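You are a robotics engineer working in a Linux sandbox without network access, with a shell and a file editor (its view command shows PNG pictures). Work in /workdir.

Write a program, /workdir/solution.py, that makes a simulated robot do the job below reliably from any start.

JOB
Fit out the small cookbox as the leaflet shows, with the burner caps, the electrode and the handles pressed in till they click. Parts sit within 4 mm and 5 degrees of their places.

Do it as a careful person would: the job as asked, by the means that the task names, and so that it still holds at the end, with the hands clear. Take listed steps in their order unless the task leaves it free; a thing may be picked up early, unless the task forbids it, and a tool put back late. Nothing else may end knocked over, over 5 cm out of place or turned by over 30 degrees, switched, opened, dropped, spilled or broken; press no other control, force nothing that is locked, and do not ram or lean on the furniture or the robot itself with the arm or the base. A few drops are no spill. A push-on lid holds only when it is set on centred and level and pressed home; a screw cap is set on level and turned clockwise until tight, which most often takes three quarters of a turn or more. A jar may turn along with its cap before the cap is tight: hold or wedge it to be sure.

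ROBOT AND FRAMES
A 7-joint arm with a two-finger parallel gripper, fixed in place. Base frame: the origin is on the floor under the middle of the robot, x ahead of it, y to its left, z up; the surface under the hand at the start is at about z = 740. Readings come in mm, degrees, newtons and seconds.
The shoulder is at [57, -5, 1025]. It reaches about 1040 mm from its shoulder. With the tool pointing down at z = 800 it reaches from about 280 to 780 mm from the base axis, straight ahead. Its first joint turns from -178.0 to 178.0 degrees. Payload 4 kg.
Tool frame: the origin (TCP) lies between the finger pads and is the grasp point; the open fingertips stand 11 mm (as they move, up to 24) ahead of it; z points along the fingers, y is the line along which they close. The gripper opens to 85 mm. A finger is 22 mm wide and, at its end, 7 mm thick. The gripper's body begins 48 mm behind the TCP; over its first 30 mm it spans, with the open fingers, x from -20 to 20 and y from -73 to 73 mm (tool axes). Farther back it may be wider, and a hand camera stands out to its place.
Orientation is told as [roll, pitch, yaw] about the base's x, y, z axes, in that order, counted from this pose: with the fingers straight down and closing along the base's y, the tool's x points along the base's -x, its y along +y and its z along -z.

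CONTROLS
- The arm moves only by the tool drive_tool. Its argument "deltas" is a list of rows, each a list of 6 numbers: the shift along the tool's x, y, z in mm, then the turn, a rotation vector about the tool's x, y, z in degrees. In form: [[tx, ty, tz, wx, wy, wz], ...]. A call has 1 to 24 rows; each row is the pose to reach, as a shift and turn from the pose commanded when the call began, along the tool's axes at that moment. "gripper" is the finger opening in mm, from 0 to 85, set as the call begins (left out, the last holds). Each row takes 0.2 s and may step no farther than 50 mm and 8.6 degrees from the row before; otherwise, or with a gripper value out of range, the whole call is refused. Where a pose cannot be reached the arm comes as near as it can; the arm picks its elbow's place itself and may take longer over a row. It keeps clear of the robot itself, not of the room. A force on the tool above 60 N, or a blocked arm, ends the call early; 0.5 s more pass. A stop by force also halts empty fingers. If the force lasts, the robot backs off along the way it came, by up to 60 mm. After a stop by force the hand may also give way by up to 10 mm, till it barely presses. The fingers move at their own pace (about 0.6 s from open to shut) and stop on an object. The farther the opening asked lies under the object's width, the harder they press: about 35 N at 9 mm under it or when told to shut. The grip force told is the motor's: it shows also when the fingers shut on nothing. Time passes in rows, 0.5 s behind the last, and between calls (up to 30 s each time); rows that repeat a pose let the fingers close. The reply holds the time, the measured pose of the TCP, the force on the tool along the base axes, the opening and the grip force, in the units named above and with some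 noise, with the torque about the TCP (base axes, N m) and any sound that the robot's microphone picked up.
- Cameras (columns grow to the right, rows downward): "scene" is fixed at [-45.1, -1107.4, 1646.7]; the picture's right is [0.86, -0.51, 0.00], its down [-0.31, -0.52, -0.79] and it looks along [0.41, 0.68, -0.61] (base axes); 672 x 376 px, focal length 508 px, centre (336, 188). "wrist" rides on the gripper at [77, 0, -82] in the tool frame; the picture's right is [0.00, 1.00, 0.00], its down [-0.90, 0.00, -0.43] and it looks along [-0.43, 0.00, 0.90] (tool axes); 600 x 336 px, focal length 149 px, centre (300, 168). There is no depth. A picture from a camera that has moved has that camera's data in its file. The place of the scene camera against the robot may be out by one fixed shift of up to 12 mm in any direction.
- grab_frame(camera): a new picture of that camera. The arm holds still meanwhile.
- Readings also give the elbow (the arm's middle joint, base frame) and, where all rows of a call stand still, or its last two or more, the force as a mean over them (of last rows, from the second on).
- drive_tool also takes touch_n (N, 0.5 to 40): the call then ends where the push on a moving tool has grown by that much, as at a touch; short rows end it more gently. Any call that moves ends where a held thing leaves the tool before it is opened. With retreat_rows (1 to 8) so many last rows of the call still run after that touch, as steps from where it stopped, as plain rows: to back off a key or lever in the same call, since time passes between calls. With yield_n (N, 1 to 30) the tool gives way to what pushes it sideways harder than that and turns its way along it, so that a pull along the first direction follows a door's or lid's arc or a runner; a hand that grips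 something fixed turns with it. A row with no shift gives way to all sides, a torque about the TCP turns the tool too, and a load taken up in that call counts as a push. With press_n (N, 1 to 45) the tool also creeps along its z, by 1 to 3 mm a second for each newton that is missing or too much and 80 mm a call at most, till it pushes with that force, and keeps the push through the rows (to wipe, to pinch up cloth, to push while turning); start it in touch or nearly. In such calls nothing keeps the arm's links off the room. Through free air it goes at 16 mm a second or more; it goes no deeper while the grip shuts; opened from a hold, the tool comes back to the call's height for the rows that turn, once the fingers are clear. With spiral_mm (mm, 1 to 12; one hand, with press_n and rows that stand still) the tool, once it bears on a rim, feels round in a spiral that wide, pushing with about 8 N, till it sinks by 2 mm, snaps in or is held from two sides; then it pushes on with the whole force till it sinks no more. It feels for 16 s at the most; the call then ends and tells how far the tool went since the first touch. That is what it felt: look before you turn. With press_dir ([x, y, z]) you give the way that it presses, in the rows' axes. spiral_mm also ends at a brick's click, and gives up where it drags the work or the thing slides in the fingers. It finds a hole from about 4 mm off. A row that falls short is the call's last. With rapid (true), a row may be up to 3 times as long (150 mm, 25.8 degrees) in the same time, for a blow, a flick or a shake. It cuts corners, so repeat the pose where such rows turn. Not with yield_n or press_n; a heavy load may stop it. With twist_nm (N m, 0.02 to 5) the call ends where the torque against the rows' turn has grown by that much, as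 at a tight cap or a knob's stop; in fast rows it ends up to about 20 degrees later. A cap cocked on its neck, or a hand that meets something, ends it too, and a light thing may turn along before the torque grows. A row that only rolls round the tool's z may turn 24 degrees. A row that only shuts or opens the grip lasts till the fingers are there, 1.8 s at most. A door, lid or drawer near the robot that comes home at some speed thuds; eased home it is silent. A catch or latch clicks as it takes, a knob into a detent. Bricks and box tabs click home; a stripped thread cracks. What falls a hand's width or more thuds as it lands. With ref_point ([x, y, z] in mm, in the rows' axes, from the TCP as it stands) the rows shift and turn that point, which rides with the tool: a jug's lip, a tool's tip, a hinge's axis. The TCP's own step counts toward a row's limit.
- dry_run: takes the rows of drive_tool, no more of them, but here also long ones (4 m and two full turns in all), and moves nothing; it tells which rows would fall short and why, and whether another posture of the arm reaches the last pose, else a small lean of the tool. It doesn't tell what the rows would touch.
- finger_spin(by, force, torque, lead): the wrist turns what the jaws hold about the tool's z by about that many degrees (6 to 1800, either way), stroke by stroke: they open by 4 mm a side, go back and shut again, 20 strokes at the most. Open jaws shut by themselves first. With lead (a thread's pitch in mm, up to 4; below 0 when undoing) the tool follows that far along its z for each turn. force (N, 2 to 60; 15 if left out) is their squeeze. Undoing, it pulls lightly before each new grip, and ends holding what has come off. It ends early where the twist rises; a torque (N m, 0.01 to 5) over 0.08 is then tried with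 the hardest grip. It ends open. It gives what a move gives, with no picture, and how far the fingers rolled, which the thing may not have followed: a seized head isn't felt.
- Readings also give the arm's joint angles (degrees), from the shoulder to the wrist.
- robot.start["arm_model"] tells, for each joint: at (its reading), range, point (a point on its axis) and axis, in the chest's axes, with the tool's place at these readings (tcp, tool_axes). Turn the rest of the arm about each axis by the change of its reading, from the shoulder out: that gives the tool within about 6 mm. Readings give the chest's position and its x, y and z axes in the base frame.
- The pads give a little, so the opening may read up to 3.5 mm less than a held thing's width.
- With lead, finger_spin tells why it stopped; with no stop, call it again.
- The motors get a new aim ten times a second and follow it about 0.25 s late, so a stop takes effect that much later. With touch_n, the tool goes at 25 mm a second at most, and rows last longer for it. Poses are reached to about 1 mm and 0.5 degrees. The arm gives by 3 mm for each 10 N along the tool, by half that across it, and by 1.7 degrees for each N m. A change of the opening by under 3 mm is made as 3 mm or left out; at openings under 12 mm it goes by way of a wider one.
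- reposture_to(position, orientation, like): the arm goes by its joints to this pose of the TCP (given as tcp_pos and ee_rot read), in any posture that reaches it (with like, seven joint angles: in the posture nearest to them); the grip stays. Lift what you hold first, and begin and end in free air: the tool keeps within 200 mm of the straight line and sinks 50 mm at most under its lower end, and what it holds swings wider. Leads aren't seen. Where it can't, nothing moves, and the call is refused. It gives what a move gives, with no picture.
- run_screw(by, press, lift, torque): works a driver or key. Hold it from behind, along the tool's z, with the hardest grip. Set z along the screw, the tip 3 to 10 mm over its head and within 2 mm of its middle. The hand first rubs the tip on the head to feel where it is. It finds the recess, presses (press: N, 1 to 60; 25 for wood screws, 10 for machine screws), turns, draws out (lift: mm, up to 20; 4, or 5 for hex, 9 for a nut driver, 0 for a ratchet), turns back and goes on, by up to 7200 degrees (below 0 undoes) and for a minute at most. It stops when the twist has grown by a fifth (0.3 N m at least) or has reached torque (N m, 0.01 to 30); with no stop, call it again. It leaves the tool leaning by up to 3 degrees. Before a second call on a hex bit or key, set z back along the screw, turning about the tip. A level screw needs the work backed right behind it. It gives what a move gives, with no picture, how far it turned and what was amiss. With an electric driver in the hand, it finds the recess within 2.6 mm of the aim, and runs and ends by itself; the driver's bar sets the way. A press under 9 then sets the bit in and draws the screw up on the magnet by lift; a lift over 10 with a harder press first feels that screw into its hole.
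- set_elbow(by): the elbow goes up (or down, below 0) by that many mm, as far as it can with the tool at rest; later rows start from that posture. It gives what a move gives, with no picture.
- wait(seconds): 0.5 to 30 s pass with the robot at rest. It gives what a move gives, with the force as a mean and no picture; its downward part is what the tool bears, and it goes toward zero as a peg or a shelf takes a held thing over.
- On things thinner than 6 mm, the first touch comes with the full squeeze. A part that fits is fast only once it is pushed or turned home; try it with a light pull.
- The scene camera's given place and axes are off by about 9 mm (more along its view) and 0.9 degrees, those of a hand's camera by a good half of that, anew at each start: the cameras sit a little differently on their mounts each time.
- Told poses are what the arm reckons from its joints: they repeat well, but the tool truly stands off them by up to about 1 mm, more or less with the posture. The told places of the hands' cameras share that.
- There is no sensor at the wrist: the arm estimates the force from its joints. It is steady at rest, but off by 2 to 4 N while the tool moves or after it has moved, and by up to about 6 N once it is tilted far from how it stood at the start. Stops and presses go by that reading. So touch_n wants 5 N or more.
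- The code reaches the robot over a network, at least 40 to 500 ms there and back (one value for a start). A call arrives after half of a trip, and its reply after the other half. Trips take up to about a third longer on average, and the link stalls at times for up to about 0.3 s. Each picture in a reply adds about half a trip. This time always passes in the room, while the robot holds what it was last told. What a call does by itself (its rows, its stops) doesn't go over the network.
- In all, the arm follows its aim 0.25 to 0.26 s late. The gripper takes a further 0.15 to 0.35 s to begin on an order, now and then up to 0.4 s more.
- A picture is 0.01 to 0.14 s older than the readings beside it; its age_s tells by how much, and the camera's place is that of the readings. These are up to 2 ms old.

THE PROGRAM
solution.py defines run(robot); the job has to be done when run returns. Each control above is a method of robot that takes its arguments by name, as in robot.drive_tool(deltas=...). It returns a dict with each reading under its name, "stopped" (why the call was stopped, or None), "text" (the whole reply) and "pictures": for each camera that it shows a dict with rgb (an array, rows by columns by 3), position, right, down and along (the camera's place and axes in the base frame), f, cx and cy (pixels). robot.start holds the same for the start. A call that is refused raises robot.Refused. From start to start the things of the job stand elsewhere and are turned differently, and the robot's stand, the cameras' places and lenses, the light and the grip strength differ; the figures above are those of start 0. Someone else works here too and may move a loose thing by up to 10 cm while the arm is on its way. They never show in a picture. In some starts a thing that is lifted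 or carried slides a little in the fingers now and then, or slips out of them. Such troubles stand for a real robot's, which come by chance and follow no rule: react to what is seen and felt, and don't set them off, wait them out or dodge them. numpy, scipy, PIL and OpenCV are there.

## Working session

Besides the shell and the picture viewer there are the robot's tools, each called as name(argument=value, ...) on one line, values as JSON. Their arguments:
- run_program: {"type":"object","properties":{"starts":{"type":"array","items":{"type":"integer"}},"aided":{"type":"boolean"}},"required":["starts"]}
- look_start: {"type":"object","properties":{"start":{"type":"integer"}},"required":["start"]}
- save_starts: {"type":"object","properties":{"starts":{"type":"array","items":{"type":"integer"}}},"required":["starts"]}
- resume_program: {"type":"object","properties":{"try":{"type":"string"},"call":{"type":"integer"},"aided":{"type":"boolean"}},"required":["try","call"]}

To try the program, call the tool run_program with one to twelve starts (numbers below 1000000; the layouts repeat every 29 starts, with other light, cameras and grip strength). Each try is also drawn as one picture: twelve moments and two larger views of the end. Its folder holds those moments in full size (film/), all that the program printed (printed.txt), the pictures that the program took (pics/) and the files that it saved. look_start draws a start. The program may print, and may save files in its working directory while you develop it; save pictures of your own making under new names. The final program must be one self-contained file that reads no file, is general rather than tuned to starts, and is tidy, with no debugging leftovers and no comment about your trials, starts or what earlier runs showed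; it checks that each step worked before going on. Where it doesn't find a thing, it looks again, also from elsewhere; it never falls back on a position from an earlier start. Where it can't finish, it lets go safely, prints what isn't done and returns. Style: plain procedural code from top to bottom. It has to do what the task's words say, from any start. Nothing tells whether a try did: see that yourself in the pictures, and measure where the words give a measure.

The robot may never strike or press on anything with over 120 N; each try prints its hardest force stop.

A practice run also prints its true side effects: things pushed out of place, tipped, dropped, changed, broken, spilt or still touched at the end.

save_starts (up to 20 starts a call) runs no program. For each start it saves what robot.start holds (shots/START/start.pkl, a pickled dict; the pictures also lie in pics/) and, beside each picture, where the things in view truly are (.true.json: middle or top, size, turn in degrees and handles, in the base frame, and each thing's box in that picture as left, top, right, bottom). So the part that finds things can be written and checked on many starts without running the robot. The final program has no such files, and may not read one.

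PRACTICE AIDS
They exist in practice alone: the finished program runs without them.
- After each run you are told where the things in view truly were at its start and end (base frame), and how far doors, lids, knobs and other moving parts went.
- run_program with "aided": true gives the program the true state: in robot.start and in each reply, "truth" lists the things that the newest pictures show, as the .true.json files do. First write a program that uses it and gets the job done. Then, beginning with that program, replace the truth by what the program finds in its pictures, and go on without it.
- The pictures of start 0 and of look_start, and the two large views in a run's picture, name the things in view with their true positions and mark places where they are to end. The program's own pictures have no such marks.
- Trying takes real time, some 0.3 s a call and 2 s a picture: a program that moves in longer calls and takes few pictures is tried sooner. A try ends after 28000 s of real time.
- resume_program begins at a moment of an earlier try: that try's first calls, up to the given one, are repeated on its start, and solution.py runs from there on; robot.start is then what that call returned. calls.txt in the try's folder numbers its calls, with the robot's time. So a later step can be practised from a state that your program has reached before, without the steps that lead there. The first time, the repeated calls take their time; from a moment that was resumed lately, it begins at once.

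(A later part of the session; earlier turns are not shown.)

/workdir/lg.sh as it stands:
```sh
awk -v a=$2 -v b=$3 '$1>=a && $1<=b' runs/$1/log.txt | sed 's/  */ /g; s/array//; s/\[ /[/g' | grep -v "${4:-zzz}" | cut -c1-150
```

```bash
cd /workdir && python story.py 021 && grep check_box runs/021_start74/log.txt | sed 's/  */ /g; s/\[ /[/g' | awk '{x=$6; gsub(/\[/,"",x); if (x>1.5||x<-1.5||$7>1.5||$7<-1.5) print}'
```

```text
== 021_start61 L3 992 c508 p173  END cpu 186
  170 bur st(66,0.9 e3/17) hu(131,1.0 e169/82) st(131,1.7 e169/82) st(64,0.9 e2/15) LAY20 hu(53,0.2 e169/50) st(78,0.2 e170/75) SEAT
== 021_start62 L4 848 c501 p169  END cpu 120
  0 bur st(10,1.4 e2/9) SEAT
  321 tub SEAT hit8 pick- SEAT hit8 pick- SEAT
  417 ele SEAT hit5
== 021_start63 L5 1007 c535 p177  END cpu 147
  854 han LAY90 LAY90 SEAT
== 021_start65 L7 1167 c587 p196  END cpu 156
  0 bur SEAT ih3 ih4 hit7 ih5 hit5 ih5 hit5 ih5 hit4 conf- SEAT
  292 bur SEAT pick- SEAT
  488 cap SEAT gone pick- SEAT
  839 ten SLIDE SEAT hit5
== 021_start71 L13 916 c554 p187  END cpu 143
  0 bur SEAT drop pick- SEAT
  182 bur st(39,1.4 e2/8) SEAT
  499 ten SEAT drop pick- SEAT
  817 han LAY90 SEAT
== 021_start74 L16 950 c553 p187  END cpu 155
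  0 bur st(10,1.4 e2/9) SEAT
  255 cap SEAT drop WRONG9
  306 tub SEAT BOX- aside SEAT
  762 han SEAT drop pick- hu(94,0.8) SLIDE LAY90 SEAT
== 021_start77 L19 892 c535 p180  END cpu 142
  714 han SLIDE LAY90 LAY0 hit20 pick- LAY0 SEAT
== 021_start78 L20 994 c552 p185  END cpu 232
  738 han LAY0 LAY90 ih3 SEAT
  903 han LAY0 SEAT
== 021_start83 L25 755 c464 p157  END cpu 146
  0 bur REPOSTURE SEAT
== 021_start85 L27 900 c458 p157  END cpu 150
== 021_start86 L28 977 c491 p167  END cpu 147
  600 ten SLIDE st(0,1.2 e36/0) SEAT ih36 ih37 conf- SEAT
== 021_start87 L0 1099 c561 p188  END cpu 172
  817 han SEAT drop hu(92,1.3) SLIDE LAY90 LAY90 LAY0 SEAT
 54 c26 p13 check_box True [-0.2 0.1 -0. ] s0.53 TRUE[1.2 -0.1] y-0.0 t0 
 202 c105 p43 check_box True [-0.1 0.4 -0. ] s0.52 TRUE[1.2 -0.1] y-0.0 t0 
 255 c136 p53 check_box True [-0.2 0.1 0.1] s0.53 TRUE[1.1 -0.1] y-0.0 t0 
 282 c152 p59 check_box True [-0.2 0.9 -0.1] s0.61 TRUE[1.3 -1. ] y0.1 t0 
 362 c202 p74 check_box True [-2.6 -1.8 -0.8] s0.26 TRUE[-1.3 -1. ] y-1.9 t0 
 413 c231 p84 check_box True [-0.1 -0.1 -0.1] s0.51 TRUE[1.4 0. ] y-0.1 t0 
 464 c262 p94 check_box True [-0.3 0. -0. ] s0.55 TRUE[1.7 0.1] y-0.1 t0 
 557 c321 p114 check_box True [-0.3 0. -0.1] s0.54 TRUE[1.6 0.3] y-0.1 t0 
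 611 c351 p124 check_box True [-1.2 0.5 -0. ] s0.53 TRUE[2.8 -0.2] y-0.1 t0 
 672 c393 p138 check_box True [-0.4 0.6 -0.1] s0.53 TRUE[1.7 -0.3] y-0.2 t0 
 712 c422 p148 check_box True [-0.2 -0.3 0.1] s0.54 TRUE[1.7 0.3] y-0.2 t0 
 762 c456 p158 check_box True [-0.1 0.3 0. ] s0.61 TRUE[1.5 0.1] y-0.2 t0 
 795 c480 p167 check_box True [-0.2 -0.1 -0. ] s0.63 TRUE[1.7 0.3] y-0.1 t0 
 948 c552 p187 check_box True [-0.2 -0.2 -0. ] s0.63 TRUE[1.6 -0.1] y-0.2 t0 
```

```bash
cd /workdir && awk '$1>=282 && $1<=400' runs/021_start74/log.txt | sed 's/  */ /g; s/array//; s/\[ /[/g' | grep -v "update_th\|reach_for" | cut -c1-170; sed -n '/^153 /,/^158 /p' runs/021_start74/moves.txt | cut -c1-220; echo; bash lg.sh 021_start86 600 720 "check_box"; echo; bash lg.sh 021_start65 120 292 "check_box"
```

```text
 282 c152 p59 look_in_hand [-0. -0. -0.1 -0. -0. -0. ] s0.64 TRUE[0.5 0.6 2.2] t0 
 282 c152 p59 check_box True [-0.2 0.9 -0.1] s0.61 TRUE[1.3 -1. ] y0.1 t0 
 289 c155 p59 feel (True, 'left -1.8', ([68.9, -72.8, 49.2])) 
 289 c156 p59 ! heard: snap F [-10.4, 1.6, 30.0] gap 15.4 
 292 c157 p59 press (True, ([70.5, -72.6, 44.6]), [-5.2, 0.7, 18.7]) 
 295 c160 p59 ! stopped in row 4: the held thing left the tool F [-1.0, 0.7, 2.5] gap 0.0 ([692.3, -133.3, 861.1], [0.1, 6.4, -179.9], [-14.5, 50.5, -4.1, 62.9, 2.2, 60.4
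 306 c168 p63 check_box True [-2.8 -0.2 -0.2] s0.22 TRUE[-3.9 -2.8] y-2.7 t0 
 306 c168 p63 confirm True cap s1.00 TRUE[-7. -5.5 1.5] t0 
 306 c168 p63 seat True 
 316 c174 p66 study tube [-175.2 135.4 7. ] yaw70 tilt0 s1.84 TRUE[1.3 0.6 1.4] y-0.3 t0 views 3 
 316 c174 p66 >> seat tube cost 2.8 lean 10,10 grip [-3.5 0. 21. ] to [16.8 0.6 37.7] yaw-90 tilt0
 324 c180 p68 look_in_hand [0.3 -0. 0.1 -0. 0.1 0. ] s0.85 TRUE[1.1 0.3 1.4] y-0.2 t0 
 325 c181 p68 pick (True, 12.2) 
 334 c185 p69 look_in_hand [0. -0.1 -0.1 -0. 0.1 -0. ] s0.79 TRUE[0.4 1.1 1.3] y0.1 t0 
 334 c185 p69 check_box False [0. 0. -0.] s0.14 TRUE[-3.9 -2.8] y-2.7 t0 
 334 c185 p69 seat False 
 344 c189 p70 look_in_hand [-0.2 -0.1 0.3 0. -0.2 -0.1] s0.74 TRUE[0.8 0.5 2.3] y0.1 t0 
 348 c192 p70 feel (True, 'left -0.1', ([-206.5, 463.8, 6.8])) 
 352 c194 p70 lay True 
 352 c194 p70 put_aside False 
 362 c202 p74 check_box True [-2.6 -1.8 -0.8] s0.26 TRUE[-1.3 -1. ] y-1.9 t0 
 376 c208 p77 study tube [-207.7 465.1 7.1] yaw60 tilt0 s1.82 TRUE[0.8 0.9 1.3] y-0.1 t0 views 3 
 376 c208 p77 >> seat tube cost 0.0 lean 0,0 grip [0. 0. 19.5] to [14.2 -1.4 37.8] yaw89 tilt0
 388 c214 p79 look_in_hand [0.2 -0. -0.1 -0. 0.1 -0. ] s0.77 TRUE[0. 0.9 1.4] y-0.0 t0 
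 389 c215 p79 pick (True, 12.2) 
 395 c218 p80 look_in_hand [0.3 0. -0.1 0. 0.1 0. ] s0.88 TRUE[0.5 -0.2 2.2] y0.1 t1 
 395 c218 p80 check_box True [-2.7 -1. -1.7] s0.33 TRUE[1.3 -0.1] y-0.2 t0 
 400 c221 p80 feel (True, 'left 0.4', ([19.6, -0.2, 38.2])) 
153 284.4 5 [735.4, -130.1, 825.8] [0.2, -0.1, 179.8] [-11.7, 65.1, -2.7, 37.3, 2.7, 77.7, 9.8] [-0.9, 1.0, 0.2] 15.4 {}
154 285.2 1 [735.5, -130.0, 826.3] [0.2, -0.1, 179.8] [-11.7, 65.1, -2.7, 37.2, 2.7, 77.8, 9.8] [-1.3, 1.5, -0.8] 15.4 {}
155 288.6 12 [736.6, -130.8, 806.6] [0.2, -0.1, 179.8] [-11.7, 66.3, -2.7, 38.1, 2.7, 75.7, 9.8] [0.1, 0.2, 1.7] 15.4 {'touch_n': 6}
156 291.2 10 [737.9, -130.7, 802.0] [0.2, 0.6, 179.9] [-11.8, 66.3, -2.7, 39.1, 2.7, 74.0, 9.9] [-10.4, 1.6, 30.0] 15.4 {'press_n': 30, 'press_dir': [0.001745328365898309, -0.0034906460986589448, 0.9999923845803576]}
157 292.0 1 [738.0, -130.7, 802.0] [0.1, 0.5, 179.9] [-11.8, 66.3, -2.7, 39.2, 2.6, 74.0, 9.9] [-5.2, 0.7, 18.7] 15.7 {}
158 293.7 2 [737.9, -130.6, 801.8] [0.2, 0.5, 179.9] [-11.8, 66.2, -2.7, 39.4, 2.6, 73.9, 9.9] [-0.8, 0.5, 1.1] 22.4 {'gripper': 22.0}

 600 c290 p103 note_if_seated True [0.6 71.8 65.6] yaw-0 tilt0 
 600 c290 p103 confirm True tent s1.54 TRUE[0.3 0.6 0.3] y-0.1 t0 
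 600 c290 p103 seat True 
 614 c296 p106 study tent [208.6 253.8 12.5] yaw15 tilt0 s1.73 TRUE[-0. 0.4 -0.3] y-0.3 t0 views 3 
 614 c296 p106 >> slide tent cost 7.4 lean 0,0 grip [-60. 0. 36.5] to [128.6 253.8 12.5] yaw15 tilt0
 622 c299 p107 reach_for (([0.1, -0.4, -0. ]), 's0.72', 'TRUE[-0. 0.4 -0.3] y-0.3 t0') 
 626 c300 p107 feel (True, 'left -0.6', '') 
 634 c304 p107 slide True 
 642 c310 p110 study tent [145.3 257.1 12.5] yaw10 tilt0 s1.16 TRUE[35.3 6.2 -0.3] y-0.1 t0 views 3 
 642 c310 p110 >> seat tent cost 0.7 lean 0,0 grip [-15. 0. 10.5] to [0.1 -72.1 66. ] yaw0 tilt0
 647 c313 p111 reach_for (([0., 0., -0.]), 's0.58', 'TRUE[35.3 6.2 -0.3] y-0.1 t0') 
 652 c316 p112 look_in_hand [-0.1 0.2 0.3 -0. -0. 0.1] s0.59 TRUE[35.6 6. -0.4] y0.0 t0 
 654 c317 p112 pick (True, 44.1) 
 662 c321 p113 look_in_hand [-0. 0.1 0.3 0.1 -0.1 -0.1] s0.64 TRUE[36.8 0.7 0. ] y0.0 t0 
 670 c324 p113 feel (False, 'left -4.1', ([-0.1, -71.9, 62.1])) 
 684 c334 p117 note_if_seated False [14.4 -72.3 71.3] yaw0 tilt21 
 684 c334 p117 confirm False tent s1.43 TRUE[15.9 0.7 5.9] y-0.3 t21 
 684 c334 p117 seat False 
 697 c340 p120 study tent [29.5 -72.2 76.7] yaw0 tilt21 s1.59 TRUE[0.8 0.6 0.5] y-0.4 t21 views 3 
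 697 c340 p120 note_if_seated False [29.5 -72.2 76.7] yaw0 tilt21 
 697 c340 p120 >> seat tent cost 1.1 lean 11,10 grip [3.1 -0. 12.1] to [-0. -72.3 66.1] yaw0 tilt0
 706 c343 p121 reach_for (([-0. , 0.3, -0. ]), 's0.72', 'TRUE[0.8 0.6 0.5] y-0.4 t21') 
 711 c346 p122 look_in_hand [-0.2 0. 0.1 0. 0.1 0.1] s0.68 TRUE[0.8 0.4 0.6] y-0.2 t21 
 714 c347 p122 pick (True, 44.1) 
 717 c350 p123 look_in_hand [-0. -0. -0.6 0.1 0.1 -0. ] s0.64 TRUE[0.7 0.1 -0.7] y-0.2 t1 

 130 c52 p26 update_things +burner [-241.6 238.5 21.4] yaw-80 tilt1 s1.16 TRUE[-1.7 -8.4 -5.6] y1.4 t3; +burner [-197.7 447.9 10.4] yaw125 tilt1 s1.00
 130 c52 p26 study burner [-199.7 449.3 13.4] yaw123 tilt33 s1.11 TRUE[1.3 -0.3 -1.6] y-1.9 t31 views 3 
 148 c58 p29 update_things +burner [-241.8 229.6 17.8] yaw-80 tilt1 s1.24 TRUE[-1.6 0.4 -1.9] y1.0 t3; -burner 
 148 c58 p29 study burner [-242.5 229.8 15.5] yaw-79 tilt4 s1.52 TRUE[-0.9 0.2 0.4] y0.3 t3 views 3 
 148 c58 p29 >> seat burner cost 1.2 lean 13,20 grip [-10. 5.8 15.9] to [-2.3 -72. 37.9] yaw-0 tilt0
 158 c61 p30 reach_for (([0.3, 0.1, -0. ]), 's0.22', 'TRUE[0.4 2.8 -1.6] y-1.7 t31') 
 164 c64 p31 look_in_hand [0.2 -0. -0.1 -0. 0.4 -0.2] s0.34 TRUE[-2. 2.2 -1.4] y-1.8 t25 
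 166 c65 p31 pick (True, 17.7) 
 174 c69 p32 look_in_hand [0. -0.2 0.4 -0. 0.9 0.3] s0.44 TRUE[4.2 -0.7 -0.8] y-0.0 t8 
 183 c73 p32 feel (True, 'left 7.0', ([-0.4, -71.6, 44.8])) 
 188 c77 p33 look_in_hand [0.1 -0.6 1.6 -0. -0.2 -0.1] s0.32 TRUE[4. -0.2 3.2] y1.1 t8 
 197 c81 p33 feel (True, 'left 5.2', ([-3.4, -70.7, 43. ])) 
 201 c85 p34 look_in_hand [0.1 0. -0. 0. -0. -0. ] s0.32 TRUE[4. 0.2 2.3] y1.0 t8 
 210 c89 p34 feel (True, 'left 4.8', ([-0.6, -70.8, 42.6])) 
 215 c93 p35 look_in_hand [0.1 -0.1 0.3 -0. -0.4 -0.1] s0.34 TRUE[3.9 -0.2 2.3] y1.2 t8 
 224 c97 p35 feel (True, 'left 4.3', ([-1.8, -70.1, 42. ])) 
 237 c107 p39 note_if_seated False [2.4 -69.3 43.9] yaw1 tilt16 
 237 c107 p39 confirm False burner s1.84 TRUE[-0.6 0.4 1. ] y-1.0 t15 
 237 c107 p39 seat False 
 250 c113 p42 study burner [2.2 -69.6 45.7] yaw1 tilt18 s1.54 TRUE[-0.5 0.7 -0.9] y-1.4 t15 views 3 
 250 c113 p42 note_if_seated False [2.2 -69.6 45.7] yaw1 tilt18 
 250 c113 p42 >> seat burner cost 0.5 lean 9,10 grip [-25. -2.9 16.7] to [-2.2 71.9 37.9] yaw-0 tilt0
 260 c116 p43 reach_for (([-0. , 0.1, -0. ]), 's0.67', 'TRUE[-0.5 0.7 -0.9] y-1.4 t15') 
 266 c119 p44 look_in_hand [-0.3 -0. 0.1 0. -0.1 -0.1] s0.61 TRUE[0.1 0.2 -1. ] y-0.6 t14 
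 268 c120 p44 pick (True, 17.7) 
 271 c123 p45 look_in_hand [0.2 0.1 0.5 0. 0.4 -0.1] s0.62 TRUE[-0.5 0.7 -0.4] y0.0 t4 
 279 c126 p45 feel (True, 'left 0.9', ([-2. , 72. , 38.7])) 
 292 c136 p49 note_if_seated True [-1.5 71.4 38.2] yaw1 tilt1 
 292 c136 p49 confirm True burner s1.56 TRUE[-0.3 0.2 -0.1] y0.0 t0 
 292 c136 p49 seat True 
```

```bash
cd /workdir && ls && wc -l src/*.py && cat mk.sh && cat src/g_look.py
```

```text
base.py
be.sh
bench.py
box2.pkl
boxes.pkl
cal.pkl
collect.py
det.sh
det_a.pkl
det_b.pkl
dev.py
dim2.py
dim3.py
dim4.py
dimfit.py
ed.py
exp.py
exph.py
fitbox2.py
fitpad.py
fitparts.py
ins.py
js.py
lay.py
lg.sh
lst.py
mk.sh
mont.py
odd.py
off.py
old
pics
pl.sh
runs
shots
show.py
solution.py
src
start0
story.py
t.py
t1.py
t10.py
t11.py
t12.py
t13.py
t14.py
t15.py
t2.py
t3.py
t4.py
t5.py
t6.py
t7.py
t8.py
t9.py
v
  195 src/a_core.py
  173 src/b_shapes.py
  185 src/c_vision.py
   16 src/d_find.py
  401 src/e_parts.py
  344 src/f_plan.py
  194 src/g_look.py
  295 src/h_act.py
 1803 total
cd /workdir; cat src/*.py > solution.py; [ "$1" = final ] || sed "s/@INJECT@/'$1'.split()/" dev.py >> solution.py; python -m pyflakes solution.py 2>/dev/null | head; python -c "import ast;ast.parse(open('solution.py').read())" && wc -l solution.py
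# ---------------------------------------------------------------- looking around

def viewpoint(target, distance, spin=0, out=0, side=0):
    """The tool pose that has the camera at a distance from a target, leaning outward and sideways."""
    facing = turn(z=bearing(target)[0]) @ turn(side, -out) @ turn(z=180 + spin) @ DOWN
    return shift(*target) @ facing @ shift(*-S.camera[:3, 3]) @ shift(0.1 * distance, 0, -distance)


def photos(poses, gap):
    """Pictures from those of the poses that the hand gets to."""
    map_heights()
    return [photo() for pose in poses if travel(within_reach(pose), gap)]


def learn_table_colour(views, points):
    colours = [sample(view.rgb, project(view, points))[in_sight(view, points, [shell()])] for view in views]
    S.table_colour = np.percentile(np.concatenate(colours), 65, axis=0)


def line_up(box, views, leeway):
    """Puts the cookbox where the views show it: by its outline within some leeway, then by all of its edges."""
    scan(box, views, around(box.pose, x=(leeway, 4), y=(leeway, 4), yaw=(10, 2)))
    for ranges in dict(x=(60, 1), yaw=(2.8, 0.7)), dict(y=(60, 1), yaw=(2.8, 0.7)), dict(x=(7, 1), y=(7, 1), yaw=(0.6, 0.3)):
        scan(box, views, around(box.pose, box.pose, **ranges), outline=False)


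def spot_box(views):
    """Sets the cookbox roughly where the views show it, with its front toward the robot."""
    colours, seen = overhead(views, 85, 1300)
    room = seen & (bearing(apply(S.frame, PLAN))[1] > 330)
    for spot, yaw in product(best_matches(tints(colours)["grey"].mean(0), seen, room, SHELL, shift(), 2), (0, 90, 180, 270)):
        box = make_thing("box", spot @ turn(z=yaw))
        if box.pose[:2, 0] @ (box.pose[:2, 3] - S.shoulder[:2]) > 0:
            line_up(box, views, 32)
            box.score = fit(box, views, (10, 10, 0.01, 0.001, 0.001, 3))
            S.box = box if box.score > S.box.score else S.box
    return S.box.score > 0


def find_box(attempt):
    """Finds the cookbox from high up, then measures it and the camera's mount from all sides."""
    S.box = make_thing("box", shift(z=-1000))
    start = bearing(S.tool[:3, 3])[0]
    sides = np.copysign([0, 1, 1], [0, start, -start])      # the hand stays between its start and straight ahead
    targets = [apply(shift(*S.shoulder[:2], S.frame[2, 3]) @ turn(z=side * (10 + 14 * attempt) or start), [600, 0, 0])
               for side in sides]
    high = photos([viewpoint(target, 420, 0, 16, 20 * attempt * side) for target, side in zip(targets, sides)], 85)
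    if not high:
        return False
    learn_table_colour(high, apply(shift(*targets[0]) @ turn(z=start), PLAN[150:270:8, 130:550:8].reshape(-1, 3)))
    calibrate_on_fingers(high)
    if not spot_box(high):
        return False
    sides = (270, 0, 0, 0), (220, 70, 0, 15), (210, 150, 0, 0), (220, 0, 25, 0), (210, -150, 0, 0), (220, -70, 0, -15)
    views = photos([viewpoint(apply(S.box.pose, [0, 0, 50]), *side) @ shift(12) for side in sides], 85)
    if len(views) < 3:
        return False
    beside = [(x, y, 0) for x, y in product(range(-200, 100, 10), range(-450, 450, 10)) if abs(y) > 200]
    learn_table_colour(high + views, apply(S.box.pose, beside))
    calibrate_on_fingers(high + views)
    for view in views:
        mask_hand(view)
    line_up(S.box, views, 24)
    S.box.score = fit(S.box, views, (20, 20, 3, 0.001, 0.001, 5), (3, 2, 2, 1.5, 1.5), trust=0.3)
    return views if S.box.score > 0.2 else None


def survey(jitter=0):
    """Pictures of the whole table around the cookbox, from spots that differ by some jitter each time."""
    poses = []
    for x, y in ((-190, 0), (-180, -230), (-170, -440), (90, -440), (60, -250),
                 (60, 250), (110, 440), (-170, 480), (-200, 340), (-180, 180)):
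        target = apply(S.frame, [x, y, 0] + jitter * S.random.uniform(-1, 1, 3) * [1, 1, 0])
        reach = bearing(target)[1]
        poses.append(viewpoint(target, 245, out=np.clip((reach - 660) / 8, 0, 28) + np.clip((reach - 310) / 4, -20, 0)))
    return photos(poses, 0)


def look_into_box():
    """Pictures of the cookbox, each time from the same four places, even after it has been moved."""
    for _ in range(2):
        views = photos([S.box.pose @ shift(0, y, 60) @ turn(y=-out) @ turn(z=180) @ DOWN @ shift(-50, 0, -135)
                        for out, y in ((22, -85), (-8, -85), (-8, 85), (22, 85))], 0)
        if check_box(views) or not check_box(views, 110):
            break
    for view in views:
        view.box = S.box.pose
    return views


def look_at(thing, count=3):
    """Close pictures of a thing, each from another side."""
    map_heights()
    target, near = thing.pose[:3, 3], 135 + 0.35 * thing.shape.radius
    poses = np.array([viewpoint(target, distance, spin, out) @ shift(ahead * distance, side * distance)
                      for distance, spin, out, (ahead, side) in product(
                          (near, 1.25 * near, 1.7 * near), range(-135, 136, 45), (-25, 0, 20, 40),
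                          ((0, -0.45), (0, 0.45), (0.2, 0), (-0.15, 0)))])
    poses = poses[arm_cost(poses) < 2]
    poses = poses[clearance(poses, hand_shape(0).skin[::2]) >= 25]
    worth = np.array([view_worth(thing, SimpleNamespace(**{**vars(S.blank), "told": pose @ S.camera})) for pose in poses])
    views = []
    while len(views) < count and worth.any():
        effort = arm_cost(poses) + norm(rotvec(poses @ inv(S.aim)), axis=1) / 90
        best = (worth * np.exp(-0.12 * effort + 0.02 * S.random.normal(size=len(worth)))).argmax()
        if travel(poses[best], 0):
            views.append(photo())
        ways = unit((poses @ S.camera)[:, :3, 3] - target)
        worth *= np.minimum(norm(ways - ways[best], axis=1) / 0.65, 1)
        worth[worth < 0.03] = 0
    return views


def check_box(views, leeway=0):
    """Refits the cookbox, and what is seated in it, to close views. False if they don't show it within some leeway."""
    box = make_thing("box", shift(z=S.frame[2, 3] - S.box.pose[2, 3]) @ S.box.pose)
    others = ([] if leeway else seated()) + ([S.held] if S.held else [])
    if leeway:
        line_up(box, views, leeway)
    scan(box, views, around(box.pose, box.pose, x=(2, 1), y=(2, 1)), others, outline=False)
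    box.score = fit(box, views, (1.5, 1.5, 0.15, 0.001, 0.001, 0.5), (3, 2, 1.5), others)
    if box.score < 0.17:
        return False
    S.box = box
    for thing in seated():
        thing.pose = S.box.pose @ thing.seat
    return True


def note_if_seated(part):
    """Counts a part that needs no click as fitted, if it has been seen in an open seat."""
    for seat, yaw in product(open_seats(part.kind), range(0, 360, LEAFLET[part.kind][1])):
        place = seat @ turn(z=yaw)
        miss = between(shift(), inv(S.box.pose @ place) @ part.pose) * [1, 1, 1.2, 0.15 if part.kind == "burner" else 0.7, 1, 1]
        if part.kind not in CLICKING and part.score > 0.7 and norm(miss[:3]) < 2.8 and norm(miss[3:]) < 3:
            part.seat, part.pose = place, S.box.pose @ place


def missing(kind):
    return sum(thing.kind == kind and thing.score > 0.7 for thing in S.things) < KINDS[kind].count


def inspect(part):
    """Looks closely at where a part should be, and gives the loose parts of its kind that are seen there."""
    views, place, earlier = look_at(part), part.pose[:3, 3], part.score
    if len(views) < 2:
        return [part]
    if not in_box(part.pose):
        update_things(views)
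    seen = [study(thing, views) for thing in loose(part.kind) if norm(thing.pose[:2, 3] - place[:2]) < 35]
    for thing in seen:      # the electrode is faint, but two sightings that agree bear each other out
        if thing.kind == "electrode" and earlier > 0.6 and norm(thing.pose[:3, 3] - place) < 6:
            thing.score *= 1.6
    if all(thing.score < 0.9 for thing in seen) and (seen or missing(part.kind)):
        S.things = without(S.things, seen)
        if not in_box(part.pose):
            cues = [np.clip(tints(view.rgb)[KINDS[part.kind].colour], 0, 1) for view in views]
            seen.append(study(hunt(part.kind, views, cues, place), views))
            seen[-1].score *= 0.85
        seen = [thing for thing in [best_of(seen or [part])] if thing.score > 0.55]
        S.things += seen
        S.mistaken += [part] if 0 < earlier < 1 and not seen else []
    for thing in seen:
        note_if_seated(thing)
    return [thing for thing in seen if norm(thing.pose[:2, 3] - place[:2]) < 35]


def search_box(kind):
    """Looks for a part that has come into the cookbox, or against it, since its last pictures."""
    views, cues = [], []
    for view, before in product(look_into_box(), S.box_views):
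        if norm(between(inv(view.box) @ view.tool, inv(before.box) @ before.tool)) < 25:
            views.append(view)
            cues.append(changes(view, before))
    if len(views) > 1:
        part = hunt(kind, views, cues, S.box.pose[:3, 3])
        if part.score > 0.6 and study(part, views).score > 0.6:
            S.things.append(part)


def search(kind, place):
    """Looks for a part that is gone: around the place where it was last, in the cookbox and all over the table."""
    near = norm(place[:2] - S.box.pose[:2, 3]) < 190 + SHAPES[kind].radius
    if near:
        search_box(kind)
    if missing(kind) and not in_box(shift(*place)):
        S.things.append(make_thing(kind, shift(*place[:2], S.frame[2, 3] + 15)))
        inspect(S.things[-1])
    if missing(kind):
        update_things(survey(50))
    if missing(kind) and not near:
        search_box(kind)
```

```bash
cd /workdir && cat src/h_act.py
```

```text
# ---------------------------------------------------------------- handling parts

def home_in(goal):
    """Corrects the small error that a move leaves."""
    for _ in range(3):
        move(goal)
        miss = between(goal, S.aim)
        if norm(miss[:3]) < 0.35 and norm(miss[3:]) < 0.2:
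            break


def feel(poses, beyond=0):
    """Runs gently through the poses, and on down by some mm, till the hand touches something. True if it did."""
    goal = poses[-1]
    poses = poses + (line(goal, shift(z=-beyond) @ goal, 1.5) if beyond else [])
    if drive(poses, touch_n=6) or dropped():
        return False
    if S.tool[2, 3] - goal[2, 3] < 3:
        return True
    return not drive([pose for pose in poses if pose[2, 3] < S.tool[2, 3]], touch_n=7)


def let_go(width):
    """Opens the fingers, notes where the part was left, and draws the hand up into free air."""
    part, S.held = S.held, None
    gap = opening(S.tool, width)[1]
    set_gap(gap)
    part.pose = S.tool @ S.in_hand
    S.things.append(part)
    map_heights()
    poses = way_out(S.aim, moving_skin(gap))
    drive(poses[3::4] + poses[-1:])


def reach_for(plan, plays):
    """Brings the open hand over a part and checks that it still lies there. Gives the way down, or None."""
    part = plan.part
    map_heights(part)
    gap = opening(plan.tool, plan.width, plays)[1]
    map_heights()
    poses = way_out(plan.tool, moving_skin(gap))[::-1]
    if not travel(within_reach(poses[0]), gap):
        return None
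    home_in(within_reach(poses[0]))
    seen, others = make_thing(part.kind, part.pose), neighbours(part)
    views = [photo()]
    seen.score = fit(seen, views, (0.6, 0.6, 0.01, 0.01, 0.01, 0.6), (2, 1.5), others) / KINDS[part.kind].sure
    least = min(part.score, 1.6) * (0.22 if part.kind == "electrode" else 0.45)
    if seen.score < least and view_worth(part, views[0]) > 0.2:
        return None
    return [shift(*seen.pose[:3, 3] - part.pose[:3, 3]) @ pose for pose in poses]


def draw_inland():
    """Brings the held part away from the table's edge as low as there is room, before it is lifted higher."""
    skin, place = moving_skin(S.gap), S.in_hand[:3, 3]
    start = inland(S.aim, place)
    for rise in range(0, 70, 8) if start < 75 else ():
        up = shift(z=rise) @ S.aim
        ends = np.array([shift(*way) @ up for way in ring(0, 0, 105 - start, 0)])
        ends = [end for end in ends[arm_cost(ends) < 3]
                if inland(end, place) > 70 + start / 3 and clearance(line(up, end, 8), skin).min() >= 10]
        if ends:
            drive([up, max(ends, key=lambda end: inland(end, place))])
            return


def pick(plan):
    """Takes a part up as planned. True if it is in the hand."""
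    poses = reach_for(plan, (6, 3))
    if poses is None:
        return False
    gap, goal = S.gap, poses[-1]
    if feel(poses):
        move(shift(z=1.5) @ S.aim)
    short = S.tool[2, 3] - goal[2, 3]
    if short < (8 if plan.part.kind == "electrode" and plan.part.pose[2, 2] > 0.9 else 4):
        set_gap(max(0, plan.width - 14))
        if abs(S.gap - plan.width) < 3.5:
            S.held, S.held_gap, S.in_hand = plan.part, S.gap, shift(*-short * goal[2, :3] * [1, 0, 1]) @ inv(plan.grip)
            S.things = without(S.things, [plan.part])
            look_in_hand(False)
            map_heights()
            if drive([within_reach(shift(z=rise) @ S.aim) for rise in (3, 10, 22)]):
                draw_inland()
            return not dropped()
        set_gap(gap)
    drive([pose for pose in poses[::-1] if pose[2, 3] > S.tool[2, 3]][::2])
    return False


def slide(plan):
    """Slides a part over the table as planned."""
    poses = reach_for(plan, (4,) if plan.part.kind == "grate" else (0,))
    if poses is None:
        return False
    gap, goal = S.gap, poses[-1]
    touched = feel(poses, 0 if plan.part.kind == "grate" else 8)
    arrived = abs(S.tool[2, 3] - goal[2, 3]) < 6
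    if arrived:
        if touched:
            move(shift(z=-1) @ S.aim)
        if plan.part.kind == "grate":
            set_gap(0)
        arrived = move(shift(*plan.goal[:3, 3] - plan.part.pose[:3, 3]) @ S.aim, 5, touch_n=18)
        plan.part.pose = shift(*S.tool[:2, 3] - goal[:2, 3]) @ plan.part.pose
        set_gap(gap)
    map_heights()
    drive([within_reach(pose) for pose in way_out(S.aim, moving_skin(gap))[3::2]])
    return arrived


def look_in_hand(carried=True):
    """Measures how the part sits in the fingers, where it may have slid or swung if carried. Gives the picture."""
    views, part = [photo()], S.held
    part.pose = S.tool @ S.in_hand
    moved, axes = make_thing(part.kind, part.pose), turn(*-lean_and_yaw(S.tool @ DOWN)[0]) @ S.tool
    spread = (0.4, 0.1, 1.5, 0.1, 1, 0.1) if carried else (1, 0.1, 0.3, 0.1, 0.4, 0.1)
    part.score = fit(part, views, spread, axes=axes)
    if carried:
        scan(moved, views, around(moved.pose, axes, z=(10, 1), pitch=(18, 1.5)))
        moved.score = fit(moved, views, (1, 0.1, 1.5, 0.1, 2, 0.1), axes=axes)
        if moved.score > 1.15 * part.score:
            part.pose, part.score = moved.pose, moved.score
    S.in_hand = inv(S.tool) @ part.pose
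    return views


def carry(goal):
    """Carries the held part to just over a goal, and gives the tool's way down to it, or None."""
    poses = way_out(goal @ inv(S.in_hand), moving_skin(S.gap), slant=False)[::-1]
    if not travel(within_reach(poses[0])):
        return None
    home_in(within_reach(poses[0]))
    return poses


def lay(plan):
    """Puts the held part down on the table."""
    poses = carry(plan.goal)
    if poses:
        look_in_hand()
        poses = carry(plan.goal)
    if poses:
        feel(poses, 5)
        let_go(plan.width)
    return bool(poses)


def press(**options):
    """Presses straight down. True if something clicked."""
    drive([S.aim] * 10, press_n=30, press_dir=(-S.aim[2, :3]).tolist(), **options)
    S.aim, S.doubt = S.tool, 9 * POSE_NOISE
    move(shift(z=0.28 * max(S.reply["ft_force"][2], 0)) @ S.aim)
    S.aim, S.doubt = S.tool, 4 * POSE_NOISE
    return "snap" in S.heard


def press_handle(part):
    """Presses a handle home with the shut fingers. True if it clicked."""
    tools = np.array([part.pose @ shift(z=17) @ turn(z=yaw) @ turn(y=pitch) @ DOWN @ shift(z=-fingertip(0))
                      for yaw, pitch in product(range(0, 360, 90), (0, 10, -10))])
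    tool = tools[(arm_cost(tools) + 60 * (1 + tools[:, 2, 2])).argmin()]
    if not travel(shift(z=14) @ tool, 0):
        return False
    feel(line(S.aim, tool, 2.5), 6)
    clicked = press()
    move(shift(z=25) @ S.aim)
    return clicked


def seat(plan):
    """Puts the held part in its seat, trying a little to each side where it meets an edge. True if it sits there."""
    part, place, offset = plan.part, inv(S.box.pose) @ plan.goal, (0, 0)
    for attempt, guess in enumerate([(0, 0), (-1.3, 0), (1.3, 0), (0, 1.3), (0, -1.3)]):
        if not carry(S.box.pose @ place) or not check_box(look_in_hand()):
            return False
        tipped = (inv(S.box.pose) @ part.pose)[0, 2] * part.shape.radius     # a long part tips away from the edge that it met
        offset = (offset[0] + 2 * np.sign(tipped), 0) if attempt and abs(tipped) > 3 else guess
        goal = S.box.pose @ shift(*offset, CLICKING.get(part.kind, 0)) @ place
        poses = carry(goal)
        if poses is None:
            return False
        S.heard = ""
        feel(poses, 0 if part.kind == "handle" else 5)
        if dropped():
            return False
        high = (S.tool @ S.in_hand)[2, 3] - goal[2, 3]
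        done = high < (3 if attempt < 2 else 4.4)
        if part.kind in ("cap", "electrode"):
            done = press() if done else attempt > 0 and high < 12 and (press(spiral_mm=3) or press())
        if done:
            let_go(plan.width)
            return confirm(part, place)
        move(shift(z=15) @ S.aim, 8)
    return False


def confirm(part, place):
    """Makes sure of a part that was left in a seat, by its click or else by pictures. True if it sits there."""
    if part.kind in ("cap", "electrode") or (part.kind == "handle" and (press_handle(part) or press_handle(part))):
        part.seat, part.pose, part.score = place, S.box.pose @ place, 1
    views = look_into_box()
    if part.seat is None:
        S.things = without(S.things, [part])
        seen = [refit(make_thing(part.kind, S.box.pose @ place), views, 1, 1), polished(part.kind, part.pose, views)]
        seen = seen[int(realign(seen[1], views, 3).score > 1.12 * seen[0].score)]
        part.pose, part.score = seen.pose, seen.score
        note_if_seated(part)
        S.things.append(part)
    if part.seat is not None:
        S.box_views = views
    elif part.score < 1:
        S.things = without(S.things, [part])
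        search(part.kind, part.pose[:3, 3])
    return part.seat is not None


def put_aside():
    """Lays down what the hand holds, as it is held, on a free spot of the table."""
    part = S.held
    part.pose = S.tool @ S.in_hand
    map_heights()
    level = turn(*rotvec(part.pose))
    rest = shift(z=-apply(level, part.shape.corners)[:, 2].min()) @ level
    for spot in free_spots(part):
        poses = np.array([pose for pose, _ in resting_poses(part, spot, [rest])]).reshape(-1, 4, 4)
        costs = hand_costs(shift(z=4) @ poses @ inv(S.in_hand), [S.held_gap] * len(poses), 0, True)
        if dropped() or (np.isfinite(costs).any() and lay(SimpleNamespace(goal=poses[costs.argmin()], width=S.held_gap))):
            return
    feel(line(S.aim, shift(z=S.frame[2, 3] - S.aim[2, 3]) @ S.aim, 4))
    let_go(S.held_gap)


def carry_out(plan):
    """Makes a move, and ends with an empty hand. A part that slips out on the way is looked for at once."""
    S.failed.append(plan.tool)
    if plan.purpose == "slide":
        slide(plan)
    elif pick(plan) and not (seat if plan.purpose == "seat" else lay)(plan) and S.held and not dropped():
        S.failed.append(plan.goal @ plan.grip)
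        put_aside()
        if not S.held:
            look_into_box()
    if S.held:
        place = (S.tool @ S.in_hand)[:3, 3]
        let_go(S.held_gap)
        S.things, S.mistaken = without(S.things, [plan.part]), []
        search(plan.part.kind, place)


def fit_all(kind):
    """Seats all parts of a kind, looking at each closely before every move. True if that worked."""
    checked, searches = [], 0
    for _ in range(24 + 6 * KINDS[kind].count):
        plan = next_move(kind)
        if plan is None:
            searches += 1
            checked = [thing for part in loose(kind) for thing in inspect(part)]
            if not loose(kind) and open_seats(kind):
                search(kind, S.box.pose[:3, 3])
        elif without([plan.part], checked):
            checked += inspect(plan.part)
        else:
            checked = []
            carry_out(plan)
        if not open_seats(kind) or searches > 5:
            break
    return not open_seats(kind)


def run(robot):
    S.robot, S.heard, S.held, S.random = robot, "", None, np.random.default_rng(0)
    S.shoulder = np.array([60, 0, 1025.0])
    read(robot.start)
    S.camera, S.mount = inv(S.tool) @ make_view(robot.start["pictures"]["wrist"]).told, np.eye(4)
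    S.frame, S.tall = shift(480, 0, 740), np.zeros(PLAN.shape[:2])
    S.things, S.failed, S.mistaken = [], [], []
    views = find_box(0) or find_box(1) or find_box(2)
    if not views:
        print("Nothing is done: the cookbox was not found.")
        return
    S.frame = S.box.pose
    S.box_views = look_into_box()
    views += survey()
    S.blank = views[-1]
    map_table(views)
    update_things(views)
    for kind in LEAFLET:
        if not fit_all(kind):
            break
    map_heights()
    travel(viewpoint(apply(S.frame, [-120, 0, 0]), 340), 40)
    left = [f"{len(open_seats(kind))} x {kind}" for kind in LEAFLET if open_seats(kind)]
    print("Not fitted: " + ", ".join(left) if left else "The cookbox is fitted out.")
```

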